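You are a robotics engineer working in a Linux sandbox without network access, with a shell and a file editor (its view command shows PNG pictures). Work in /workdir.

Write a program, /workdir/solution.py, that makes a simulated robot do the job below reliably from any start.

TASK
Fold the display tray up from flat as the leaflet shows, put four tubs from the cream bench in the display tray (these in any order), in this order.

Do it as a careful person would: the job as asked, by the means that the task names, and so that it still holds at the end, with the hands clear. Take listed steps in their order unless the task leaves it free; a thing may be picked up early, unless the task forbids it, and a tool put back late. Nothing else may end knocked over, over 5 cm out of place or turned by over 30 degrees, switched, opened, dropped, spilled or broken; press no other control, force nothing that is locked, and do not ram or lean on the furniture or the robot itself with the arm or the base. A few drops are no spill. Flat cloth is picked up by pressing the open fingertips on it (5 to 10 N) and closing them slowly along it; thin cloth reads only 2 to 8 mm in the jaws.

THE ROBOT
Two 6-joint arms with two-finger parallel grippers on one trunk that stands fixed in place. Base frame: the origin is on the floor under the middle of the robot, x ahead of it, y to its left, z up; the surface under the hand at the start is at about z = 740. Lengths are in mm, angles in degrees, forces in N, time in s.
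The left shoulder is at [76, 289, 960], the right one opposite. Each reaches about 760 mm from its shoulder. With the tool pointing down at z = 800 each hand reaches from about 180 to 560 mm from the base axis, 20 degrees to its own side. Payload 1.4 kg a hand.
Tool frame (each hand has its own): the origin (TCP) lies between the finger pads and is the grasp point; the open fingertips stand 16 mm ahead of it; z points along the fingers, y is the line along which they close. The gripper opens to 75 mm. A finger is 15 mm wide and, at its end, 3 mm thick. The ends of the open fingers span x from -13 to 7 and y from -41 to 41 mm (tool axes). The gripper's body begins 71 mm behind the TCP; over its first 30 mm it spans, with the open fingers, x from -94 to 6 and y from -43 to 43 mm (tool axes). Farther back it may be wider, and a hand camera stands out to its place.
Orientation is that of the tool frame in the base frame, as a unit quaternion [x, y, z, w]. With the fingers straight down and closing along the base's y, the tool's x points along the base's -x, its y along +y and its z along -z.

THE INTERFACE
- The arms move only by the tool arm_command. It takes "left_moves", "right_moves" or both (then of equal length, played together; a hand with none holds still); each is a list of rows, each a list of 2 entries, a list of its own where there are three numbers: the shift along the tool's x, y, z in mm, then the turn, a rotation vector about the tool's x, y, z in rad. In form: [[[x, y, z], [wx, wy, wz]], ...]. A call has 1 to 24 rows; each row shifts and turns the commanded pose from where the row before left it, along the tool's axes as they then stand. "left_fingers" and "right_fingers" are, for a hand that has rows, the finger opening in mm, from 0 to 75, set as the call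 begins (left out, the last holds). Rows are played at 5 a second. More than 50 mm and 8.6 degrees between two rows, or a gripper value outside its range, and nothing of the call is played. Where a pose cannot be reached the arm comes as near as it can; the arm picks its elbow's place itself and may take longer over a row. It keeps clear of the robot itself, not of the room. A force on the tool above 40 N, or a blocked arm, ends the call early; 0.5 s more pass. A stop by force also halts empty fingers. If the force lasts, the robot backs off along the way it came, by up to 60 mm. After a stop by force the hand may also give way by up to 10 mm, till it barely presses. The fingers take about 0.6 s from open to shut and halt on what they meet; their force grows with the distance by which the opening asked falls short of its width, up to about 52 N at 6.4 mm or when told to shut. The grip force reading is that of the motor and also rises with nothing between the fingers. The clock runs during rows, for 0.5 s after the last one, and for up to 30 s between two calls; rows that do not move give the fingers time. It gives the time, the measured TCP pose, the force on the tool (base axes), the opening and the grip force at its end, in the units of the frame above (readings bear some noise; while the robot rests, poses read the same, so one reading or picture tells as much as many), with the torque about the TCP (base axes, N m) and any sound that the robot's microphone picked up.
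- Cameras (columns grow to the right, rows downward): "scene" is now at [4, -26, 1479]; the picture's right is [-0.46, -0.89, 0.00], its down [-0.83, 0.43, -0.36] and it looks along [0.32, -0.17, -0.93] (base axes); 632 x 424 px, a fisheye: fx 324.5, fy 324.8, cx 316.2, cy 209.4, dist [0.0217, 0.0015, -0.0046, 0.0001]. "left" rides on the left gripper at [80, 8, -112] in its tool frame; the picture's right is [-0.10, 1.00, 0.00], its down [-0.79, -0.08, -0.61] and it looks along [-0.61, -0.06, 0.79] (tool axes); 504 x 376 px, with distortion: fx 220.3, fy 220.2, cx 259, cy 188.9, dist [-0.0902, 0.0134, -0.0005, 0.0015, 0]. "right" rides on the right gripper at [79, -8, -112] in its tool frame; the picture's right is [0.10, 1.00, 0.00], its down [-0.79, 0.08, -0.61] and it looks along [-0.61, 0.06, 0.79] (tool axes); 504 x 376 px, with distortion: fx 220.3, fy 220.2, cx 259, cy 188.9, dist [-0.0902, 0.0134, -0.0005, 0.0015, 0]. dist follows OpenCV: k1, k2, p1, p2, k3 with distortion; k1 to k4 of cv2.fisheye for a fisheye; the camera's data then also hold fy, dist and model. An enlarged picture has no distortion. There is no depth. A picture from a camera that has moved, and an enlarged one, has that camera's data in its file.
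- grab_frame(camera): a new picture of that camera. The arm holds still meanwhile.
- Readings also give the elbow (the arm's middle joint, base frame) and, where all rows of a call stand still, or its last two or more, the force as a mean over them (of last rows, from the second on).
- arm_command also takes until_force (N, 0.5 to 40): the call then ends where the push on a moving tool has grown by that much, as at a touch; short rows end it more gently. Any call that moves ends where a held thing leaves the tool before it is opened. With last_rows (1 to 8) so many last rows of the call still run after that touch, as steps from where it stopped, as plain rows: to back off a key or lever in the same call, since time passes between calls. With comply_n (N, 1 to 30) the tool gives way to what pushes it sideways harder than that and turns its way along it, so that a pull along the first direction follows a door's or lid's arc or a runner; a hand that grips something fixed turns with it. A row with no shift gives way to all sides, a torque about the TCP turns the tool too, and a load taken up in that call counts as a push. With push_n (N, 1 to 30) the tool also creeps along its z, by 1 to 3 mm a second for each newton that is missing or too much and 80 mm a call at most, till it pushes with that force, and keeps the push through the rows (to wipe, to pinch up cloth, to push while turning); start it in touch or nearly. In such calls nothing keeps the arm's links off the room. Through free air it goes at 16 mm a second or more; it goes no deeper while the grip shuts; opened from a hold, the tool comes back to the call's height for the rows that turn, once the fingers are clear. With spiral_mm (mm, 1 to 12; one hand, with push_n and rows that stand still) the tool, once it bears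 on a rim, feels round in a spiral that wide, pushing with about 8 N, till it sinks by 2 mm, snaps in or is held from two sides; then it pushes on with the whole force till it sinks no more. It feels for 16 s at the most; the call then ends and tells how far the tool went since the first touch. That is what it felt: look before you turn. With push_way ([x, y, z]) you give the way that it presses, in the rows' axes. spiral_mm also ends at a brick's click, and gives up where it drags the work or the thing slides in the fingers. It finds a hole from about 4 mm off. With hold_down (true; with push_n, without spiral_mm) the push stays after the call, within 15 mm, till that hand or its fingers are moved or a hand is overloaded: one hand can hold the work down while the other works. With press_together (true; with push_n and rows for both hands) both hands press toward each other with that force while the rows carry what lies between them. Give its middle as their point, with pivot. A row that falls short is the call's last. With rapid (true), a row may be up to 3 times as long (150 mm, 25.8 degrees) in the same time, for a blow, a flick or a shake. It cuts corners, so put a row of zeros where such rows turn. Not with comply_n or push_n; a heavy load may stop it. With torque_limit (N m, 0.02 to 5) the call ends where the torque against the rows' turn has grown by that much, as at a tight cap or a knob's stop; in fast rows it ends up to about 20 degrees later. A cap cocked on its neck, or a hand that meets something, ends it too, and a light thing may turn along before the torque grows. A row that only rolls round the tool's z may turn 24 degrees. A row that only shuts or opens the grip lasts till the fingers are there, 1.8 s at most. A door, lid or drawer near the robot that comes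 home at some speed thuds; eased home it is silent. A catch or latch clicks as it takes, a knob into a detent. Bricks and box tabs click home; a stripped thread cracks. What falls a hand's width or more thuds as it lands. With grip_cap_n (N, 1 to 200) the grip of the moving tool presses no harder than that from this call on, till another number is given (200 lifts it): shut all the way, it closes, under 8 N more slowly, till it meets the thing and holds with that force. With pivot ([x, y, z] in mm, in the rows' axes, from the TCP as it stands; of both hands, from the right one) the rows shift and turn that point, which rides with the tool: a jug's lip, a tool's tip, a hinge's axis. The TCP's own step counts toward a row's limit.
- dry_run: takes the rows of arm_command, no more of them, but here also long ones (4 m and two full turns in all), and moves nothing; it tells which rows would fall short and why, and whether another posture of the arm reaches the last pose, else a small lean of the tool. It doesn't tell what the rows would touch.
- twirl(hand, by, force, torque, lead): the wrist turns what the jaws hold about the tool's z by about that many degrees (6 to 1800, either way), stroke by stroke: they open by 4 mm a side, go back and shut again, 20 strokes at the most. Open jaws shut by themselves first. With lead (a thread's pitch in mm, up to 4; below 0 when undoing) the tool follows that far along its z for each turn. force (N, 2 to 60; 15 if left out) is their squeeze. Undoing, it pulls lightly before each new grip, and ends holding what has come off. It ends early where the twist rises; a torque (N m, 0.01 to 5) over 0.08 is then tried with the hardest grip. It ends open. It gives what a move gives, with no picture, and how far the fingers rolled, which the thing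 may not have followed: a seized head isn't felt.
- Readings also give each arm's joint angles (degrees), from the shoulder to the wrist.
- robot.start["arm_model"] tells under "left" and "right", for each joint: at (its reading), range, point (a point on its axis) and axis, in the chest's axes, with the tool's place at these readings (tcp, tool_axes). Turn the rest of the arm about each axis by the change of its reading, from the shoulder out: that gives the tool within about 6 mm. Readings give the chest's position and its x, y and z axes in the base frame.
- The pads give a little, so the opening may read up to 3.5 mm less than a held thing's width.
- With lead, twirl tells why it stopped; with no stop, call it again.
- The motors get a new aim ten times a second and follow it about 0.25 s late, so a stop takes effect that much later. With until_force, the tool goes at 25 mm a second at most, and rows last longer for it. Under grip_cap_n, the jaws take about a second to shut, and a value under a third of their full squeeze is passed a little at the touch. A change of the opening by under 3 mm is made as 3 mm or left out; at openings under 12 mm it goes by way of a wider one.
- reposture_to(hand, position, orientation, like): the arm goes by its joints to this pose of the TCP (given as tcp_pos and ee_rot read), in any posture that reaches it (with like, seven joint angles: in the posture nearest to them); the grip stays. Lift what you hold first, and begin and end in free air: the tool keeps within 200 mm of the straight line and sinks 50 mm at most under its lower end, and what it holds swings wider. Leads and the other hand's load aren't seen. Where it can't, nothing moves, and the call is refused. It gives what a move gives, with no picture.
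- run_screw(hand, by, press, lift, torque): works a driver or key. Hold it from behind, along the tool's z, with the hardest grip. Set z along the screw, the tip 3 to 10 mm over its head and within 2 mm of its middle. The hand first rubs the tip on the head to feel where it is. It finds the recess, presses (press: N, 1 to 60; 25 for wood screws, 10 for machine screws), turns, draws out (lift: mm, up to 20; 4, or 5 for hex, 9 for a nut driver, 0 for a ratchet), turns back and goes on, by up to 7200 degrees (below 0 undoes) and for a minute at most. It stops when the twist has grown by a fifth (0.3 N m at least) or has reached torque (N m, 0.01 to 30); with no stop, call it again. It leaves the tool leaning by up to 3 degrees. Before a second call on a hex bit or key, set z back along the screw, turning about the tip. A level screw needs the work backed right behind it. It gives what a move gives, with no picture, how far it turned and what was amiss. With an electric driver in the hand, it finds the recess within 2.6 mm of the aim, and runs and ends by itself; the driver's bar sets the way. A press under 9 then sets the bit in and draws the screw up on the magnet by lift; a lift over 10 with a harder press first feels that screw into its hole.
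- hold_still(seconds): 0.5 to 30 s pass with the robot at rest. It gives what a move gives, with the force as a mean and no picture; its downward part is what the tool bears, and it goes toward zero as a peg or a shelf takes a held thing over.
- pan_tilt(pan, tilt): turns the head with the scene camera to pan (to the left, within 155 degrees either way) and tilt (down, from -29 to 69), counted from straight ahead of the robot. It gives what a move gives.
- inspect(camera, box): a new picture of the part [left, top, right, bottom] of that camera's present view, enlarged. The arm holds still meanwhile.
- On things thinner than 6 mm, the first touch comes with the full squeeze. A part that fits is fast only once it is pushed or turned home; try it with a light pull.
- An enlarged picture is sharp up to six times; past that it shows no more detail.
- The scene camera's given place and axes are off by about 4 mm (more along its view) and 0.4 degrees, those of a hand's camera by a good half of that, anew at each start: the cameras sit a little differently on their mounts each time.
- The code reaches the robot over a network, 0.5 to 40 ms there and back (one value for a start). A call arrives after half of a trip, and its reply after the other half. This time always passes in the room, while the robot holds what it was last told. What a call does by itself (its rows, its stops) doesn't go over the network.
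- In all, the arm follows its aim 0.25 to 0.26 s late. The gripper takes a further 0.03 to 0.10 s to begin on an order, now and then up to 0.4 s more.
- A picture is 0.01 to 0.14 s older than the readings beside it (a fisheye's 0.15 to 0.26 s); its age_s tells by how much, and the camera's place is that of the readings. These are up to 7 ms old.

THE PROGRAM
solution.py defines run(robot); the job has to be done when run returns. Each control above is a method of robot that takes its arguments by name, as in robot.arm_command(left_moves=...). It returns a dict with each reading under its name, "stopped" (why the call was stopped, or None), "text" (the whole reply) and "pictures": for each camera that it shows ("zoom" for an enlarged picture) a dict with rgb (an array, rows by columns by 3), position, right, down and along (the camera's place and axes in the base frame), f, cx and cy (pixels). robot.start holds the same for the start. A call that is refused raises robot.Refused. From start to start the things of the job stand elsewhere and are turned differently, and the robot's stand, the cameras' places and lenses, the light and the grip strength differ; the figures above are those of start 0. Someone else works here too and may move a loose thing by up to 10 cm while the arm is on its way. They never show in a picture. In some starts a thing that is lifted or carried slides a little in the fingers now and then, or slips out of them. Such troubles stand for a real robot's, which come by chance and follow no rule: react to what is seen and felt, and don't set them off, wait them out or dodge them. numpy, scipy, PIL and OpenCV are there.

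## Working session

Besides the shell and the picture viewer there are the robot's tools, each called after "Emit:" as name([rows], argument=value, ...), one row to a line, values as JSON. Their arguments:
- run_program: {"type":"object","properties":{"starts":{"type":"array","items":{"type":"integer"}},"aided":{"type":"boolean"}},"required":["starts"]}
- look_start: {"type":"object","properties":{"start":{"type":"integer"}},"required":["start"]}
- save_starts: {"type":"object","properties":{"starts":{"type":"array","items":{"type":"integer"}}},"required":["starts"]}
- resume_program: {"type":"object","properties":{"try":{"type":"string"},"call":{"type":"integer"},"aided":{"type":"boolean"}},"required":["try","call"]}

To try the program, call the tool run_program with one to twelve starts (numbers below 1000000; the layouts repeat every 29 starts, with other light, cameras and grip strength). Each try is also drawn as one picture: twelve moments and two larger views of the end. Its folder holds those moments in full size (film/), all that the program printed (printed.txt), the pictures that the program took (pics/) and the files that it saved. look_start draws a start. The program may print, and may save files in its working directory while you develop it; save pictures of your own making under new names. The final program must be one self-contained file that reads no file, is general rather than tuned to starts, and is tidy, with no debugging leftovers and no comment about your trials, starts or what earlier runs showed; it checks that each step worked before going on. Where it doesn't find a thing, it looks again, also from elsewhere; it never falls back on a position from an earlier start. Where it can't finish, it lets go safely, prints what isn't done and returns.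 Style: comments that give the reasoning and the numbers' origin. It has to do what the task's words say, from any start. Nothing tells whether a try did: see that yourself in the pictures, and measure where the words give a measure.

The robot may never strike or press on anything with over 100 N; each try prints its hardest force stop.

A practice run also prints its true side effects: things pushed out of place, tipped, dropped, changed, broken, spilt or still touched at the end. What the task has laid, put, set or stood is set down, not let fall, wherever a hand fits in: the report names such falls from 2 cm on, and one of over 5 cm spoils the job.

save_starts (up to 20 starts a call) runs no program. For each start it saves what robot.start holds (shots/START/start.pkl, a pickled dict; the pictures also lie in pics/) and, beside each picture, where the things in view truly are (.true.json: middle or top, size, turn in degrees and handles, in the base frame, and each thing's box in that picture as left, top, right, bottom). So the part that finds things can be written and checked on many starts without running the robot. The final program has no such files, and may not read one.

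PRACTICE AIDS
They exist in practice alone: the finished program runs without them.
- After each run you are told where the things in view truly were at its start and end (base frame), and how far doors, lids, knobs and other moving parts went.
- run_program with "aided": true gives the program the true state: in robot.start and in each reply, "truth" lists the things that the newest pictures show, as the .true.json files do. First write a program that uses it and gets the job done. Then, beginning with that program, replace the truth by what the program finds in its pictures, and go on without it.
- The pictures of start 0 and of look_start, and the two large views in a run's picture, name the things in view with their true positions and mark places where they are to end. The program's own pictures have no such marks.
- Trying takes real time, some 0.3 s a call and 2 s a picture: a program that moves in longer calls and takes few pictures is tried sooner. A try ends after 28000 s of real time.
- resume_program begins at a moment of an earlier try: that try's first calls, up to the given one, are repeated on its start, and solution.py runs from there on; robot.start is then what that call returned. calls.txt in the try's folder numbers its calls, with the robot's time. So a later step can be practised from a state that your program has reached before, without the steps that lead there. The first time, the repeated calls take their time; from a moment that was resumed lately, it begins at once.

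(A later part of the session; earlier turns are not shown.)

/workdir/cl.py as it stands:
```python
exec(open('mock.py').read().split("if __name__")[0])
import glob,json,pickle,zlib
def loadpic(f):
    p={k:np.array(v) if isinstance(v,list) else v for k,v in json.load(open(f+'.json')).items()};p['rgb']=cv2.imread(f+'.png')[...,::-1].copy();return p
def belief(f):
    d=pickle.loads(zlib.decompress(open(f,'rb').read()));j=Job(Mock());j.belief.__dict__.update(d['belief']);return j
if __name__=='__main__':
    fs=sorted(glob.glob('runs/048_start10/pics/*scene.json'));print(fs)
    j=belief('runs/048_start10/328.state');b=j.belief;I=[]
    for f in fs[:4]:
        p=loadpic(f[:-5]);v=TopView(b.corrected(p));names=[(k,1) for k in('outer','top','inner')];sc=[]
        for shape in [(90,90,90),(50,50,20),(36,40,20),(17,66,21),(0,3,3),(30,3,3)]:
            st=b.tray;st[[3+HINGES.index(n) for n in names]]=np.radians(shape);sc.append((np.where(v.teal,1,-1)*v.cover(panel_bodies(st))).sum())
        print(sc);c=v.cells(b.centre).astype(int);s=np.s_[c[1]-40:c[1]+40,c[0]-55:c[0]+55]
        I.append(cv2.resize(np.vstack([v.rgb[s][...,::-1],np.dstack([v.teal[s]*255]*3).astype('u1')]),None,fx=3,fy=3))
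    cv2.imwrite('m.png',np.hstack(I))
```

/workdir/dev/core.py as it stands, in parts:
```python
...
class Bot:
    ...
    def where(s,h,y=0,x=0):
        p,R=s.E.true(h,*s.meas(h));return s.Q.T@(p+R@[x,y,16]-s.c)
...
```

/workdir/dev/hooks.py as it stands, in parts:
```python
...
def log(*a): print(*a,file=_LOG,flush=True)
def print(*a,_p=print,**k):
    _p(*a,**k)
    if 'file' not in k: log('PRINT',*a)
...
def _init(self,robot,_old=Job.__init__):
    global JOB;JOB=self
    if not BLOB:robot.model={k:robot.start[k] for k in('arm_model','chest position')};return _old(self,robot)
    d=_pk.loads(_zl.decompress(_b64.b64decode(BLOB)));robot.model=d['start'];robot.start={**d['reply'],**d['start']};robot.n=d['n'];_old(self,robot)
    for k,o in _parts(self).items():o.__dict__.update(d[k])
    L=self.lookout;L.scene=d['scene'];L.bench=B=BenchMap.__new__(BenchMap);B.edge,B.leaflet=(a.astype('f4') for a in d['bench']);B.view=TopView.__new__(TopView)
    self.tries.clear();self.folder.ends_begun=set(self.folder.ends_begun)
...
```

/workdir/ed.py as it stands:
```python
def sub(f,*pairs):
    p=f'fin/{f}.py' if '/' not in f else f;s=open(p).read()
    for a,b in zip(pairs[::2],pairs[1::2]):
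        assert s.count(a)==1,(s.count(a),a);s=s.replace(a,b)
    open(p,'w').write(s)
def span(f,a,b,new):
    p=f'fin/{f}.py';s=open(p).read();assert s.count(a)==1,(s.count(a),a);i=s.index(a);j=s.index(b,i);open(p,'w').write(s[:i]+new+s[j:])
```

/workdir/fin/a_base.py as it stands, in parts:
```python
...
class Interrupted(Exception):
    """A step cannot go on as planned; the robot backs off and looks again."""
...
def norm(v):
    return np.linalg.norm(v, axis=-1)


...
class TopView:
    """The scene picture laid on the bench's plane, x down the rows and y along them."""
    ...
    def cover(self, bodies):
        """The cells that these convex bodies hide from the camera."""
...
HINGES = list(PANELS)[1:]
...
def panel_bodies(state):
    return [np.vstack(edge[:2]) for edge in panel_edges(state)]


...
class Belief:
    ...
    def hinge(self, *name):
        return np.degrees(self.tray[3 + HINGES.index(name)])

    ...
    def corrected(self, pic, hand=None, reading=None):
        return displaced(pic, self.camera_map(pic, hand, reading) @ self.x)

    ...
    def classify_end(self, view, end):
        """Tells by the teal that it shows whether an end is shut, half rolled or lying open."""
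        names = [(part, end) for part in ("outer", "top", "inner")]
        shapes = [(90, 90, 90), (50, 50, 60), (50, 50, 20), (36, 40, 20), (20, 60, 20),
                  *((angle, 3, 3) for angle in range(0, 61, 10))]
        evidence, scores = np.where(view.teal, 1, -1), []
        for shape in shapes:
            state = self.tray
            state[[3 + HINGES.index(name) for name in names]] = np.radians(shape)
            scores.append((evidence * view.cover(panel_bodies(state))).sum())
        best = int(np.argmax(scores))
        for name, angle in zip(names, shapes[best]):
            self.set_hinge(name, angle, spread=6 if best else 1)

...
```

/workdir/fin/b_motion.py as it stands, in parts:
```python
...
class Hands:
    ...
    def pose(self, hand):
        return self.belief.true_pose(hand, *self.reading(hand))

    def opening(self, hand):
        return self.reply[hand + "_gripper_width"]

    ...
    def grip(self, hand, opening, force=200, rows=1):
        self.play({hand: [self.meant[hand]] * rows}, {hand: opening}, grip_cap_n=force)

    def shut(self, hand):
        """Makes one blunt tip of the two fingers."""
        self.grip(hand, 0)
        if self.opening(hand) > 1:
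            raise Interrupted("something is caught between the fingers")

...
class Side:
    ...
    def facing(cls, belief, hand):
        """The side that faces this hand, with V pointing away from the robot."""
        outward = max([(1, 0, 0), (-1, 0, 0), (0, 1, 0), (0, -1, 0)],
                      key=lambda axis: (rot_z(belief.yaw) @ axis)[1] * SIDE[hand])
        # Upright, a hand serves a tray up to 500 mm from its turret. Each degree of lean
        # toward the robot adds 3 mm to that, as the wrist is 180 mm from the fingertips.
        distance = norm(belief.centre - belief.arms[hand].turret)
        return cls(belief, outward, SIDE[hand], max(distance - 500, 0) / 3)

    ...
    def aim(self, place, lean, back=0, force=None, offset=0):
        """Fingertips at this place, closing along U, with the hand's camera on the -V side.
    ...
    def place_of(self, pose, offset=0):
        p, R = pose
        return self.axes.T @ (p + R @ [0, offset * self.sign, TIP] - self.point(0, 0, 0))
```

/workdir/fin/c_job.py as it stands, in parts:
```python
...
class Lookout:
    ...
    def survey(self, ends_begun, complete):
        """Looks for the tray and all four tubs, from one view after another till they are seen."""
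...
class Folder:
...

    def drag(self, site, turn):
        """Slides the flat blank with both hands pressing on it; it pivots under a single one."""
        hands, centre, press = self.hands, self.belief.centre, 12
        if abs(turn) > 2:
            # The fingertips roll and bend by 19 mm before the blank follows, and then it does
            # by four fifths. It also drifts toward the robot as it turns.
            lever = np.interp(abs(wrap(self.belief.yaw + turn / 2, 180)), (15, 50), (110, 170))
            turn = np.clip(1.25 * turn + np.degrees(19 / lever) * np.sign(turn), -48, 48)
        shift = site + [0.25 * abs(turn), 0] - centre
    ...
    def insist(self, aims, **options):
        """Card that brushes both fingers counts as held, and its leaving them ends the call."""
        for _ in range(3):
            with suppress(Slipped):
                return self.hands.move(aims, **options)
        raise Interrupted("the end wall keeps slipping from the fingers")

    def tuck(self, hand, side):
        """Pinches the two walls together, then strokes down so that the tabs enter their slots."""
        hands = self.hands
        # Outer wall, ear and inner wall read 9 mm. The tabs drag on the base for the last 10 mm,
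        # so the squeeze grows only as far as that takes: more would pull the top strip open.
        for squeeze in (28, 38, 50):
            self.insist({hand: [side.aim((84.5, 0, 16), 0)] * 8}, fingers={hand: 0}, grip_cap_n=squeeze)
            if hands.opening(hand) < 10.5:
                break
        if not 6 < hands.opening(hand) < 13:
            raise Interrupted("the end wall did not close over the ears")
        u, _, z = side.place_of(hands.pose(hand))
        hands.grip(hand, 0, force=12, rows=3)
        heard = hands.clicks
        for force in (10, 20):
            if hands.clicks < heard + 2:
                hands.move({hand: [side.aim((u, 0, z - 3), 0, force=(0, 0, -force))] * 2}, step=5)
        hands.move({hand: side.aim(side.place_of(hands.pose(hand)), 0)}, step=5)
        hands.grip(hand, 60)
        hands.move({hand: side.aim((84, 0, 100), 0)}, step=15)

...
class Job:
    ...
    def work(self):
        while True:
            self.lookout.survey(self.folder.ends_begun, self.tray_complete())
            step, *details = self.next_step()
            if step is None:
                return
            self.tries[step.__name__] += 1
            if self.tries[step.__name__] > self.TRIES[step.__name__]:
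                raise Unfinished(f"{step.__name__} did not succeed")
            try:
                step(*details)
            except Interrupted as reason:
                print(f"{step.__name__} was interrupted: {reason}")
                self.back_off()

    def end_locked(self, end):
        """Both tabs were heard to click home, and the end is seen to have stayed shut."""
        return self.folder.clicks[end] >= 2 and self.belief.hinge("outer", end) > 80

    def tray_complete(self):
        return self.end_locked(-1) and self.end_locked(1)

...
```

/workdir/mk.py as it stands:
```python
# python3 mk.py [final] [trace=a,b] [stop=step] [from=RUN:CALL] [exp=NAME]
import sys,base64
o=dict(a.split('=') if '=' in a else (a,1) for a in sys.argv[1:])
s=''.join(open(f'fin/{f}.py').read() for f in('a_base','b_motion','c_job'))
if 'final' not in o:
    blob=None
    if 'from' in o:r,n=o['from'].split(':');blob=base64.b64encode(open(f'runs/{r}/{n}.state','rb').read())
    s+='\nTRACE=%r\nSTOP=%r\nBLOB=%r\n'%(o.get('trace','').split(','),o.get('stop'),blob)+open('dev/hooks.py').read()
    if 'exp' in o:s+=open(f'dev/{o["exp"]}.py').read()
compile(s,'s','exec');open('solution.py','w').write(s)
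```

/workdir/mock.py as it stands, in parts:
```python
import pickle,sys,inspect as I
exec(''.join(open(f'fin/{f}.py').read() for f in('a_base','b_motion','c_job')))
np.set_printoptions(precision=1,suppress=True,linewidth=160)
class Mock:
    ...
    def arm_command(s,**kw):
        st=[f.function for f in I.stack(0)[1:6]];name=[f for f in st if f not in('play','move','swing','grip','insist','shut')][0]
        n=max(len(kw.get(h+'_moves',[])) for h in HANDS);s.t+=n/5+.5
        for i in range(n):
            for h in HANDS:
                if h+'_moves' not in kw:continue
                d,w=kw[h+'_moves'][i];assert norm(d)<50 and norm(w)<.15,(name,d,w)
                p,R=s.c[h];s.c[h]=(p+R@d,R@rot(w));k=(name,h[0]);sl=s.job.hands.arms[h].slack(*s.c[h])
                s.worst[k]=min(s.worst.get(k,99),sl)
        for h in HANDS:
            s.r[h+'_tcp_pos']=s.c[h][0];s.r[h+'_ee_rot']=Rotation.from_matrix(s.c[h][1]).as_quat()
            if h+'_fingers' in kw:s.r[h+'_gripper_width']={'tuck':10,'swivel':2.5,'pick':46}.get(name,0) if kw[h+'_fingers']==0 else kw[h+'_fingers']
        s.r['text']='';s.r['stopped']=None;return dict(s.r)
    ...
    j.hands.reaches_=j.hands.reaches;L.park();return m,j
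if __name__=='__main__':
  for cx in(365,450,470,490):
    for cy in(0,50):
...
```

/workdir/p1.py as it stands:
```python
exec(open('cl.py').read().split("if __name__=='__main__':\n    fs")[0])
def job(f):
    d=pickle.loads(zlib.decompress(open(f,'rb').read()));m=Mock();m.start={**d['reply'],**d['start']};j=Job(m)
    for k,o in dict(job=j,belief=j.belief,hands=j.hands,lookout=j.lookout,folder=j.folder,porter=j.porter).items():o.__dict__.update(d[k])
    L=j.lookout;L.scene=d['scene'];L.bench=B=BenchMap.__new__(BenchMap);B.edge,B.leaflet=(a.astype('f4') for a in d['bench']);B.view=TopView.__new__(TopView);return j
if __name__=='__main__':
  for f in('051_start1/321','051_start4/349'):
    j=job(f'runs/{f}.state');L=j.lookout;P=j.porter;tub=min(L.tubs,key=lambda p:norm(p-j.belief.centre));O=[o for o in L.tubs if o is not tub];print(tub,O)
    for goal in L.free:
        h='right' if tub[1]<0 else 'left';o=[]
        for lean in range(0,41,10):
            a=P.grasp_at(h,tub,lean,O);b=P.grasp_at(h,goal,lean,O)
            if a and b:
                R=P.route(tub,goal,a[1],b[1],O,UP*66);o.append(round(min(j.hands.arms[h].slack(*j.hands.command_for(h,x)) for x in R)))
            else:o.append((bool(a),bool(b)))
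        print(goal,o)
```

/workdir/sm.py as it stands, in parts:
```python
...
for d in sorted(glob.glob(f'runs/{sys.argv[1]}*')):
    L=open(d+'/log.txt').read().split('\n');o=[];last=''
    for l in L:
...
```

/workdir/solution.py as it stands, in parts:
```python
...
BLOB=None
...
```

```bash
cd /workdir && python3 - <<'EOF'
from ed import *
sub('b_motion','distance = norm(belief.centre - belief.arms[hand].turret)','distance = max(norm(belief.centre - arm.turret) for arm in belief.arms.values())')
sub('c_job','self.lookout.survey(self.folder.ends_begun, self.tray_complete())','self.lookout.survey(self.folder.ends_begun, self.folder.clicked(-1) and self.folder.clicked(1))',
'''        """Both tabs were heard to click home, and the end is seen to have stayed shut."""
        return self.folder.clicks[end] >= 2 and self.belief.hinge("outer", end) > 80
''','''        return self.folder.clicked(end) and self.belief.hinge("outer", end) > 80
''','''    def drag(self, site, turn):''','''    def clicked(self, end):
        """Both tabs of this end were heard to go home."""
        return self.clicks[end] >= 2

    def drag(self, site, turn):''')
EOF
python3 mock.py; cat > cl2.py <<'EOF'
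exec(open('p1.py').read().split("if __name__=='__main__':\n  for f")[0])
import re
for r in sorted(glob.glob('runs/'+sys.argv[1]+'*')):
    fs=sorted(glob.glob(r+'/pics/*scene.json'),key=lambda f:int(f.split('/')[-1].split('_')[0]));L=open(r+'/log.txt').read().split('\n');S=[i for i,l in enumerate(L) if l.startswith('STEP')]
    fs=fs[-len(S):] if len(fs)<=len(S)+1 else fs[1:]
    for i,f in zip(S,fs):
        j=job(r+'/%s.state'%L[i].split()[1]);b=j.belief
        if not j.folder.ends_begun:continue
        v=TopView(b.corrected(loadpic(f[:-5])));o=[]
        for e in j.folder.ends_begun:
            names=[(k,e) for k in('outer','top','inner')];sc=[]
            for shape in [(90,90,90),(50,50,60),(50,50,20),(36,40,20),(20,60,20),(0,3,3),(20,3,3),(40,3,3),(60,3,3)]:
                st=b.tray;st[[3+HINGES.index(n) for n in names]]=np.radians(shape);sc.append((np.where(v.teal,1,-1)*v.cover(panel_bodies(st))).sum())
            o.append(np.array(sc)-sc[0])
        print(r[5:],L[i].split()[1],*o,re.findall(r'[lr](?:iw|ow|wt)=\d+',[l for l in L[:i] if 'see' in l][-1]))
EOF
python3 cl2.py 051 | cut -c1-210 | awk 'NR<=40'
```

```text
365 0 341  
365 0 342  
365 50 343  
365 50 343  fold_ear/l=-3
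450 0 351  swivel/r=1
450 0 351  swivel/l=1
450 50 354  
450 50 352  
470 0 355  
470 0 354  
470 50 359  
470 50 359  
490 0 360  
490 0 359  
490 50 364  
490 50 363  park/l=1 swivel/l=-5
051_start0 216 [   0 -318 -328 -474 -471 -922 -959 -854 -606] ['row=89', 'rwt=89']
051_start0 248 [   0   -9  -20 -127 -120 -630 -647 -546 -259] [   0 -339 -349 -502 -494 -950 -979 -878 -632] ['liw=6', 'low=46', 'lwt=52', 'row=89', 'rwt=89']
051_start0 283 [   0  237  201   48   -5 -480 -491 -365  -88] [   0 -315 -329 -473 -467 -931 -995 -890 -601] ['liw=68', 'low=49', 'lwt=28', 'row=89', 'rwt=89']
051_start0 316 [   0  241  212   57   41 -477 -485 -357  -43] [   0 -344 -353 -463 -498 -964 -983 -876 -633] ['liw=68', 'low=45', 'lwt=28', 'row=89', 'rwt=89']
051_start0 349 [   0  268  241   84   72 -454 -460 -326  -47] [   0 -356 -370 -471 -469 -934 -995 -892 -602] ['liw=68', 'low=45', 'lwt=28', 'rwt=89']
051_start0 382 [   0  289  269  113   92 -428 -433 -299   20] [   0 -346 -362 -462 -458 -960 -989 -876 -638] ['liw=68', 'low=44', 'lwt=28', 'rwt=89']
051_start0 415 [   0  293  268   71   53 -428 -431 -296  -22] [    0  -324  -333  -477  -475  -937 -1002  -857  -616] ['liw=68', 'low=44', 'lwt=28', 'rwt=89']
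051_start0 448 [   0  201  167   17    4 -518 -525 -396 -105] [   0 -349 -367 -469 -463 -956 -990 -882 -644] ['liw=68', 'low=50', 'lwt=28', 'rwt=89']
051_start1 240 [   0 -349 -357 -463 -458 -961 -989 -878 -642] ['liw=95', 'low=89', 'lwt=84']
051_start1 288 [   0  156  125  -17  -23 -538 -550 -431 -119] [   0 -352 -360 -460 -486 -967 -991 -884 -642] ['liw=95', 'low=89', 'lwt=84', 'riw=65', 'row=52', 'rwt=52']
051_start1 321 [    0  -368  -376  -512  -523  -976 -1010  -908  -662] [    0  -331  -342  -485  -484  -943 -1005  -904  -611] ['liw=95', 'low=89', 'lwt=84', 'rwt=86']
051_start1 327 [    0  -370  -378  -511  -522  -986 -1009  -906  -664] [    0  -332  -345  -487  -483  -943 -1007  -902  -612] ['liw=95', 'low=89', 'lwt=84', 'rwt=86']
051_start1 341 [    0  -374  -382  -515  -526  -990 -1013  -910  -667] [    0  -332  -343  -488  -486  -945 -1012  -907  -616] ['liw=95', 'low=89', 'lwt=84', 'rwt=86']
051_start1 356 [    0  -367  -375  -513  -521  -975 -1006  -902  -655] [   0 -334 -347 -490 -484 -946 -997 -907 -618] ['liw=95', 'low=89', 'lwt=84', 'rwt=86']
051_start1 370 [    0  -367  -376  -515  -521  -976 -1006  -901  -655] [   0 -334 -347 -490 -483 -946 -997 -905 -616] ['liw=95', 'low=89', 'lwt=84', 'rwt=86']
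051_start1 384 [    0  -371  -380  -511  -526  -979 -1012  -907  -662] [    0  -335  -348  -492  -484  -947 -1011  -908  -617] ['liw=95', 'low=89', 'lwt=84', 'rwt=86']
051_start2 259 [   0  -37  -47 -181 -177 -653 -691 -581 -323] ['liw=8', 'low=48', 'lwt=50']
051_start4 245 [   0  165  127  -16  -24 -539 -550 -428 -115] ['riw=46', 'row=48', 'rwt=54']
051_start4 277 [    0  -380  -391  -495  -489  -990 -1015  -908  -650] ['rwt=93']
051_start4 317 [    0  -369  -379  -495  -490  -956 -1015  -898  -629] [   0  296  263   70   55 -433 -435 -300  -26] ['liw=47', 'low=47', 'lwt=51', 'rwt=93']
051_start4 349 [    0  -378  -393  -494  -531  -990 -1017  -913  -667] [    0  -360  -372  -489  -484  -944 -1011  -912  -620] ['liw=92', 'low=89', 'lwt=87', 'rwt=93']
051_start4 355 [    0  -379  -391  -493  -482  -991 -1013  -908  -673] [    0  -375  -387  -495  -489  -947 -1018  -917  -625] ['liw=92', 'low=89', 'lwt=87', 'rwt=93']
051_start4 369 [    0  -379  -391  -493  -515  -991 -1015  -908  -671] [    0  -376  -387  -497  -490  -937 -1021  -914  -630] ['liw=92', 'low=89', 'lwt=87', 'rwt=93']
051_start4 383 [    0  -379  -391  -493  -516  -991 -1015  -908  -665] [    0  -373  -384  -494  -489  -938 -1019  -918  -629] ['liw=92', 'low=89', 'lwt=87', 'rwt=93']
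051_start4 397 [    0  -379  -390  -493  -515  -990 -1015  -910  -667] [    0  -373  -384  -495  -490  -949 -1019  -916  -629] ['liw=92', 'low=89', 'lwt=87', 'rwt=93']
051_start4 411 [    0  -378  -391  -493  -517  -991 -1017  -911  -661] [    0  -374  -385  -494  -490  -938 -1021  -916  -630] ['liw=92', 'low=89', 'lwt=87', 'rwt=93']
051_start5 247 [   0 -338 -346 -485 -477 -930 -978 -886 -635] ['liw=92', 'low=89', 'lwt=87']
051_start5 287 [   0   -1  -11 -112 -136 -634 -640 -524 -261] [   0 -344 -356 -488 -483 -936 -982 -889 -636] ['liw=92', 'low=89', 'lwt=87', 'riw=10', 'row=48', 'rwt=51']
051_start5 322 [   0  305  281  115   60 -428 -430 -297   -2] [   0 -321 -331 -482 -477 -935 -988 -900 -641] ['liw=92', 'low=89', 'lwt=87', 'riw=65', 'rwt=29']
051_start5 355 [   0  308  275  121   92 -431 -427 -280   27] [   0 -349 -357 -513 -507 -925 -991 -886 -639] ['liw=92', 'low=89', 'lwt=87', 'riw=67', 'rwt=29']
051_start5 388 [   0  259  235  112   57 -463 -471 -305   22] [   0 -345 -356 -504 -498 -920 -984 -924 -680] ['liw=92', 'low=89', 'lwt=87', 'rwt=29']
051_start5 399 [   0  285  252   62   44 -423 -446 -334  -59] [   0 -351 -369 -454 -486 -981 -992 -866 -589] ['riw=67', 'row=46', 'rwt=29']
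051_start5 412 [   0  295  263   63   45 -420 -443 -326  -47] [   0 -350 -366 -453 -485 -983 -992 -868 -592] ['riw=67', 'row=46', 'rwt=29']
051_start5 423 [   0  292  263  103   88 -397 -402 -302  -12] [    0  -352  -360  -461  -490  -980 -1001  -867  -611] ['riw=67', 'row=45', 'rwt=29']
051_start5 429 [   0  294  265  100   85 -398 -421 -316  -25] [   0 -338 -348 -449 -492 -971 -988 -869 -604] ['riw=67', 'row=45', 'rwt=29']
051_start5 434 [   0  292  263   99   84 -399 -422 -313  -22] [   0 -339 -348 -449 -493 -975 -992 -871 -609] ['riw=67', 'row=45', 'rwt=29']
```

```bash
cd /workdir && sed -n '/STEP 283/,/STEP 382/p' runs/051_start0/log.txt | grep -E "tuck|sweep_down  l|hooked.*L \[[0-9] |press_home .* [45][0-9]\.[0-9]?\] L" | cut -c1-120; sed -n '/STEP 322/,/STEP 355/p' runs/051_start5/log.txt | grep -E "tuck|sweep_down  l|hooked.*L \[[0-9] |press_home .* [45][0-9]\.[0-9]?\] L" | cut -c1-120;  sed -n '/STEP 288/,/STEP 321/p' runs/051_start1/log.txt | grep -E "tuck|sweep_down  l|hooked.*L \[[0-9] |press_home .* [45][0-9]\.[0-9]?\] L" | cut -c1-120
```

```text
 297   460 roll_hooked_end l [70.7 -0.9 39. ] L [1 2] e [12.8 -1.9 -0.4] F [ 6 -6 -1] w 36.7 2.2
 298   462 sweep_down  l [85.4 -2.1 22.7] L [-1  2] e [-4.7 -1.2  1. ] F [-3 -1  3] w 33.9 0.8
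 299   462 sweep_down  l [91.1 -1.3 15.4] L [-2  2] e [-4.1 -0.2  0.8] F [-2 -1  3] w 26.0 0.3
 300   464 tuck        l [87.  -1.  15.9] L [-1  2] e [ 2.4 -1.  -1.1] F [-3  4 -1] w 8.5 33.3
 301   466 tuck        l [86.9 -1.  15.9] L [-1  2] e [ 2.3 -1.  -1.1] F [-1  4  1] w 8.5 33.3
 302   467 tuck        l [90.  -1.4 12.6] L [-1  2] e [ 0.1 -0.9  8. ] F [-2  0 17] w 8.5 33.8
 303   468 tuck        l [91.5 -3.6  9.7] L [-1  2] e [-1.2 -2.4 13.3] F [-2  0 27] w 8.5 32.7
 304   469 tuck        l [89.2 -1.5 13.9] L [0 3] e [-2.2  2.   4.2] F [-3  2  6] w 8.5 33.5
 305   470 tuck        l [88.5 -2.6 13.1] L [1 2] e [-2.8  1.   3.4] F [ 1 -5  2] w 59.7 0.3
 306   472 tuck        l [82.6  0.1 78.6] L [0 2] e [-1.3  0.1 -1.4] F [ 0  1 -1] w 59.7 0.1
 310   476 press_home  l [83.6 -2.2 51.3] L [0 2] e [-1.8 -2.3  7.8] F [-2  4 18] w 0.0 39.5
 330   508 roll_hooked_end l [69.4 -0.5 39. ] L [1 2] e [11.5 -1.4 -0.4] F [ 6 -6  1] w 36.7 1.6
 331   510 sweep_down  l [85.5 -1.8 21.4] L [-1  1] e [-4.5 -1.  -0.3] F [-2  1  2] w 33.8 1.4
 332   511 sweep_down  l [91.2 -0.8 14.2] L [-2  1] e [-4.   0.3 -0.4] F [ 0 -2  3] w 25.9 0.3
 333   513 tuck        l [86.7 -0.  15.2] L [0 2] e [ 2.1 -0.1 -1.8] F [-3  7  0] w 8.5 32.9
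 334   514 tuck        l [86.7 -0.  15.2] L [0 2] e [ 2.1 -0.1 -1.8] F [-2  5  0] w 8.5 33.2
 335   516 tuck        l [88.9 -0.7 11.8] L [-1  2] e [-0.6 -0.3  7.9] F [-2  1 19] w 8.5 33.2
 336   517 tuck        l [89.9 -2.7  9.6] L [-1  1] e [-2.2 -1.8 13.9] F [ 0 -2 27] w 8.5 33.3
 337   518 tuck        l [88.2 -1.3 13.9] L [0 2] e [-1.6  1.5  4.3] F [-4  6  6] w 8.5 33.4
 338   519 tuck        l [88.9 -3.2 12.3] L [1 1] e [-0.9 -0.3  2.8] F [ 2 -6  1] w 60.3 0.4
 339   520 tuck        l [82.2  0.2 78.6] L [0 2] e [-1.7  0.2 -1.4] F [ 0  2 -3] w 60.2 0.0
 343   525 press_home  l [82.8 -1.8 51.1] L [0 2] e [-2.6 -2.   7.6] F [-2  4 19] w 0.0 39.1
 363   556 roll_hooked_end l [69.8 -0.5 38.6] L [1 1] e [11.8 -1.4 -0.8] F [ 7 -5  2] w 36.7 1.7
 364   558 sweep_down  l [85.5 -1.6 20.5] L [-2  1] e [-4.5 -0.8 -1.2] F [ 1 -6  3] w 33.7 0.8
 365   559 sweep_down  l [91.3 -1.2 14.4] L [-2  1] e [-3.8 -0.2 -0.2] F [-2  0  3] w 25.9 0.7
 366   561 tuck        l [87.3 -0.3 14.4] L [-1  2] e [ 2.6 -0.4 -2.6] F [-3  7 -1] w 8.5 34.3
 367   562 tuck        l [87.3 -0.3 14.4] L [-1  2] e [ 2.6 -0.4 -2.6] F [-4  6  0] w 8.5 33.1
 368   564 tuck        l [89.5 -0.9 10.5] L [-1  1] e [-0.6 -0.7  7.4] F [-3  1 18] w 8.5 33.3
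 369   565 tuck        l [90.9 -3.1  7.8] L [-1  1] e [-1.8 -2.4 12.9] F [-1 -2 26] w 8.5 34.5
 370   566 tuck        l [89.1 -1.4 12.1] L [0 2] e [-1.7  1.7  4.3] F [-6  7  7] w 8.5 34.2
 371   567 tuck        l [89.  -3.6 10. ] L [1 1] e [-1.8 -0.4  2.2] F [ 1 -5  2] w 60.1 0.4
 372   569 tuck        l [82.3 -0.7 78.7] L [0 1] e [-1.6 -0.7 -1.3] F [ 0  1 -3] w 60.1 0.0
 375   572 press_home  l [82.4 -4.3 59.5] L [0 1] e [-0.6 -4.2 -0.4] F [ 1 -1  3] w 0.0 40.3
 376   573 press_home  l [83.5 -3.3 51.1] L [0 1] e [-1.8 -3.5  7.8] F [ 1 -3 16] w 0.0 40.4
 336   510 roll_hooked_end l [66.6 -0.7 38.5] L [1 4] e [ 9.2 -1.7 -0.9] F [ 7 -5  0] w 36.0 2.4
 337   512 sweep_down  l [87.4 -3.6 22.3] L [-2  4] e [-3.  -2.1  0.7] F [ 0 -1  3] w 33.0 0.7
 338   512 sweep_down  l [91.7 -2.6 14.1] L [-2  4] e [-3.9 -0.9 -0.3] F [-2  0  4] w 26.1 1.4
 339   514 tuck        l [82.7 -0.4 15.9] L [0 4] e [-1.8 -0.4 -1.1] F [-3  5 -2] w 8.5 33.3
 340   516 tuck        l [82.7 -0.5 16. ] L [0 4] e [-1.8 -0.5 -1. ] F [-3  3 -1] w 8.5 34.1
 341   517 tuck        l [83.2 -3.7 11.8] L [0 4] e [-2.2 -1.7  7.2] F [ 3 -4 17] w 8.5 34.2
 342   518 tuck        l [85.1 -5.7  9.3] L [-1  3] e [-3.1 -1.7 13. ] F [ 0 -1 27] w 8.5 34.0
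 343   519 tuck        l [81.9 -4.  13.4] L [1 5] e [-3.   1.7  4. ] F [-2  5  7] w 8.5 34.1
 344   520 tuck        l [80.8 -3.9 11.7] L [1 5] e [-4.1  1.7  2.3] F [ 2 -2  2] w 59.5 0.0
 345   522 tuck        l [81.8 -0.9 79.4] L [0 4] e [-2.1 -0.9 -0.6] F [-1 -1 -1] w 59.5 0.1
 349   526 press_home  l [83.1 -3.3 50.4] L [0 4] e [-2.1 -1.8  6.9] F [-1  2 17] w 0.0 42.7
 302   464 roll_hooked_end l [68.4  1.6 39.5] L [1 3] e [10.6  0.8 -0.2] F [ 7 -6  0] w 36.8 1.6
 303   466 sweep_down  l [84.6  0.4 22.1] L [-1  2] e [-5.5  1.3  0.6] F [ 1 -5  1] w 33.8 0.7
 304   467 sweep_down  l [89.1  0.5 16.3] L [-2  3] e [-6.1  1.6  1.8] F [-3  1  2] w 25.9 0.6
 305   469 tuck        l [85.9  0.2 18.2] L [0 2] e [1.3 0.2 1.2] F [-1  2 -1] w 8.7 31.1
 306   470 tuck        l [85.9  0.2 18.2] L [0 3] e [1.3 0.2 1.2] F [-1  3  0] w 8.7 30.4
 307   472 tuck        l [88.4  0.  14.6] L [0 3] e [-1.1  0.7  7.8] F [ 2 -4 16] w 8.7 30.6
 308   473 tuck        l [88.9 -0.7 13.3] L [-1  2] e [-4.2  1.  14.7] F [-1 -1 25] w 8.7 31.1
 309   474 tuck        l [88.3  0.8 16.9] L [0 2] e [-0.5  1.5  3.7] F [-2 -1  1] w 8.7 31.2
 310   475 tuck        l [90.1 -0.7 16.1] L [0 2] e [1.3 0.1 2.9] F [-2  4  1] w 59.7 0.0
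 311   477 tuck        l [82.5  4.  80.6] L [0 3] e [-1.3  4.   0.6] F [ 0  1 -2] w 59.7 0.1
 315   481 press_home  l [82.9  0.9 51.3] L [0 3] e [-3.3  1.1  7.9] F [-1  2 17] w 0.0 40.7 heard: click, click
```

```bash
cd /workdir && python3 - <<'EOF'
from ed import *
span('c_job','        # Outer wall, ear and inner wall read 9 mm.','        heard = hands.clicks\n        for force in (10, 20)','''        # Outer wall, ear and inner wall make 9.5 mm, and the grip grows by 8 N for each mm that
        # the opening falls short of that. 40 N drag the tabs over the base to their slots.
        self.insist({hand: [side.aim((84.5, 0, 17), 0)] * 5}, fingers={hand: 4.3})
        if not 6 < hands.opening(hand) < 12:
            raise Interrupted("the end wall did not close over the ears")
        # At 15 N the outer finger slides down its wall, and the inner one takes its wall along.
        u, _, z = side.place_of(hands.pose(hand))
        hands.grip(hand, 7.6, rows=2)
''')
sub('c_job','for force in (10, 20)','for force in (12, 21)')
span('a_base','        shapes = [(90, 90, 90)','        best = int(np.argmax(scores))','''        shapes = [(90, 90, 90), (48, 50, 60), (48, 50, 15), *((angle, 3, 3) for angle in range(0, 61, 10))]
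        evidence, scores = np.where(view.teal, 1, -1), []
        for shape in shapes:
            state = self.tray
            state[[3 + HINGES.index(name) for name in names]] = np.radians(shape)
            scores.append((evidence * view.cover(panel_bodies(state))).sum())
        # A half rolled end covers 350 cells more than a shut one, but may be seen edge-on with
        # only half of them teal. So a shut end must leave three quarters of them bare.
        scores[0] -= 175
''')
s=open('mk.py').read()
s=s.replace("r,n=o['from'].split(':');blob=base64.b64encode(open(f'runs/{r}/{n}.state','rb').read())","blob=[base64.b64encode(open('runs/%s/%s.state'%tuple(x.split(':')),'rb').read()) for x in o['from'].split(',')]")
open('mk.py','w').write(s)
sub('dev/hooks.py',"d=_pk.loads(_zl.decompress(_b64.b64decode(BLOB)));","d=min((_pk.loads(_zl.decompress(_b64.b64decode(b))) for b in BLOB),key=lambda d:abs(d['reply']['t']-robot.start.get('t',0))+norm(np.subtract(d['reply']['left_joint angles'],robot.start.get('left_joint angles',0))));")
sub('./mock.py',"{'tuck':10,'swivel':2.5,'pick':46}.get(name,0) if kw[h+'_fingers']==0 else kw[h+'_fingers']","{'tuck':10,'swivel':2.5,'pick':46}.get(name,0) if kw[h+'_fingers']<5 else kw[h+'_fingers']")
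EOF
python3 mk.py from=051_start0:283,051_start2:227,051_start5:247 trace=raise_bent_end,bend_end,roll_over,tuck stop=stand_in_tray
```

```text
(no output)
```

Emit:
resume_program(try="051_start0", call=283, aided=true)

```text
start 0: the program ran to its end; ended at 836 s after 381 calls; force stops 1, the hardest at 43 N; side effects: none; picture: runs/052_start0/film.png
truly, at the start (base frame, mm): display tray middle [445.0, -40.0, 741.0], turned -149.0 degrees; tub middle [370.0, 202.0, 780.0], turned -117.0 degrees; display tray inside top [447.0, -44.0, 743.0], turned -149.0 degrees; tub middle [463.0, 236.0, 780.0], turned -112.0 degrees; tub middle [455.0, -337.0, 780.0], turned -94.0 degrees; tub middle [354.0, -423.0, 780.0], turned -101.0 degrees; display tray front wall middle [391.0, 50.0, 741.0], turned to 0.0 degrees (shut 90.0, open 0.0); display tray right front ear middle [288.0, -14.0, 741.0], turned to 0.0 degrees (shut 90.0, open 0.0); display tray right inner wall middle [302.0, -126.0, 741.0], turned to 0.0 degrees (shut 90.0, open 0.0); display tray right wall top middle [326.0, -112.0, 741.0], turned to 0.0 degrees (shut 90.0, open 0.0); display tray left front ear middle [496.0, 112.0, 741.0], turned to 0.0 degrees (shut 90.0, open 0.0); display tray right outer wall middle [349.0, -98.0, 741.0], turned to 0.0 degrees (shut 90.0, open 0.0); display tray right back ear middle [395.0, -192.0, 741.0], turned to 0.0 degrees (shut 90.0, open 0.0); display tray left outer wall middle [542.0, 17.0, 741.0], turned to 0.0 degrees (shut 90.0, open 0.0); display tray left wall top middle [565.0, 32.0, 741.0], turned to 0.0 degrees (shut 90.0, open 0.0); display tray back wall middle [500.0, -131.0, 741.0], turned to 0.0 degrees (shut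 90.0, open 0.0)
truly, at the end (base frame, mm): display tray middle [444.0, 16.0, 741.0], turned -90.0 degrees; tub middle [369.0, 363.0, 780.0], turned -89.0 degrees; display tray inside top [448.0, 16.0, 743.0], turned -90.0 degrees; tub middle [477.0, 364.0, 780.0], turned -94.0 degrees; tub middle [455.0, -337.0, 780.0], turned -94.0 degrees; tub middle [354.0, -423.0, 780.0], turned -101.0 degrees; display tray left wall top middle [443.0, 138.0, 780.0], turned to 27.7 degrees (shut 90.0, open 0.0); display tray left inner wall middle [443.0, 120.0, 798.0], turned to 67.9 degrees (shut 90.0, open 0.0); display tray left front ear middle [398.0, 102.0, 765.0], turned to 87.0 degrees (shut 90.0, open 0.0); display tray left outer wall middle [443.0, 121.0, 759.0], turned to 46.9 degrees (shut 90.0, open 0.0); display tray right front ear middle [399.0, -69.0, 765.0], turned to 89.7 degrees (shut 90.0, open 0.0)
truly, parts that move: display tray front wall turns from 90 (shut) to 0 (open) degrees: 0 at the start, -0.1 to 161.2 on the way, 89.4 at the end; display tray right front ear turns from 90 (shut) to 0 (open) degrees: 0 at the start, -78.8 to 160.1 on the way, 89.7 at the end; display tray right inner wall turns from 90 (shut) to 0 (open) degrees: 0 at the start, 0 to 109.9 on the way, 90 at the end; display tray right wall top turns from 90 (shut) to 0 (open) degrees: 0 at the start, 0 to 98.4 on the way, 89.1 at the end; display tray left front ear turns from 90 (shut) to 0 (open) degrees: 0 at the start, -78.8 to 164.6 on the way, 87 at the end; display tray right outer wall turns from 90 (shut) to 0 (open) degrees: 0 at the start, 0 to 90 on the way, 89.4 at the end; display tray right back ear turns from 90 (shut) to 0 (open) degrees: 0 at the start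, -78.6 to 160.1 on the way, 89.6 at the end; display tray left outer wall turns from 90 (shut) to 0 (open) degrees: 0 at the start, 0 to 90.6 on the way, 46.9 at the end
Stopped, because fold_end did not succeed. Not done: end wall 2, 4 of the tubs.
```

Emit:
resume_program(try="051_start2", call=227, aided=true)

```text
start 2: the program ran to its end; ended at 781 s after 397 calls; force stops 0; side effects: none; picture: runs/053_start2/film.png
truly, at the start (base frame, mm): display tray middle [519.0, 25.0, 741.0], turned 46.0 degrees; tub middle [547.0, -310.0, 780.0], turned -74.0 degrees; display tray inside top [517.0, 27.0, 743.0], turned 46.0 degrees; tub middle [434.0, 243.0, 780.0], turned -61.0 degrees; tub middle [401.0, -247.0, 780.0], turned -74.0 degrees; tub middle [461.0, 346.0, 780.0], turned -104.0 degrees; display tray left inner wall middle [404.0, -96.0, 741.0], turned to 0.0 degrees (shut 90.0, open 0.0); display tray left wall top middle [423.0, -76.0, 741.0], turned to 0.0 degrees (shut 90.0, open 0.0); display tray left back ear middle [360.0, 9.0, 741.0], turned to 0.0 degrees (shut 90.0, open 0.0); display tray back wall middle [443.0, 98.0, 741.0], turned to 0.0 degrees (shut 90.0, open 0.0); display tray left outer wall middle [442.0, -57.0, 741.0], turned to 0.0 degrees (shut 90.0, open 0.0); display tray left front ear middle [511.0, -135.0, 741.0], turned to 0.0 degrees (shut 90.0, open 0.0); display tray right back ear middle [528.0, 185.0, 741.0], turned to 0.0 degrees (shut 90.0, open 0.0); display tray front wall middle [596.0, -48.0, 741.0], turned to 0.0 degrees (shut 90.0, open 0.0); display tray right outer wall middle [597.0, 106.0, 741.0], turned to 0.0 degrees (shut 90.0, open 0.0); display tray right wall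 top middle [616.0, 126.0, 741.0], turned to 0.0 degrees (shut 90.0, open 0.0)
truly, at the end (base frame, mm): display tray middle [444.0, 1.0, 741.0], turned 90.0 degrees; tub middle [402.0, -357.0, 780.0], turned -92.0 degrees; display tray inside top [440.0, 1.0, 743.0], turned 90.0 degrees; tub middle [500.0, -354.0, 780.0], turned -31.0 degrees; tub middle [364.0, 363.0, 780.0], turned -41.0 degrees; tub middle [461.0, 346.0, 780.0], turned -104.0 degrees; display tray right wall top middle [445.0, 118.0, 783.0], turned to 54.8 degrees (shut 90.0, open 0.0); display tray left back ear middle [398.0, -83.0, 765.0], turned to 89.6 degrees (shut 90.0, open 0.0); display tray right back ear middle [399.0, 89.0, 765.0], turned to 86.5 degrees (shut 90.0, open 0.0); display tray right inner wall middle [444.0, 94.0, 789.0], turned to 66.6 degrees (shut 90.0, open 0.0); display tray left wall top middle [443.0, -84.0, 790.0], turned to 86.6 degrees (shut 90.0, open 0.0); display tray right outer wall middle [445.0, 105.0, 761.0], turned to 51.8 degrees (shut 90.0, open 0.0)
truly, parts that move: display tray left inner wall turns from 90 (shut) to 0 (open) degrees: 0 at the start, 0 to 109.2 on the way, 92.6 at the end; display tray left wall top turns from 90 (shut) to 0 (open) degrees: 0 at the start, 0 to 99.6 on the way, 86.6 at the end; display tray left back ear turns from 90 (shut) to 0 (open) degrees: 0 at the start, -78.8 to 158.4 on the way, 89.6 at the end; display tray back wall turns from 90 (shut) to 0 (open) degrees: 0 at the start, -0.1 to 161.2 on the way, 88.3 at the end; display tray left outer wall turns from 90 (shut) to 0 (open) degrees: 0 at the start, 0 to 92.6 on the way, 89.4 at the end; display tray left front ear turns from 90 (shut) to 0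 (open) degrees: 0 at the start, -78 to 159.1 on the way, 89.6 at the end; display tray right back ear turns from 90 (shut) to 0 (open) degrees: 0 at the start, -78.8 to 163.3 on the way, 86.5 at the end; display tray front wall turns from 90 (shut) to 0 (open) degrees: 0 at the start, -0.1 to 160.9 on the way, 88.3 at the end
Stopped, because fold_end did not succeed. Not done: end wall 2, 4 of the tubs.
```

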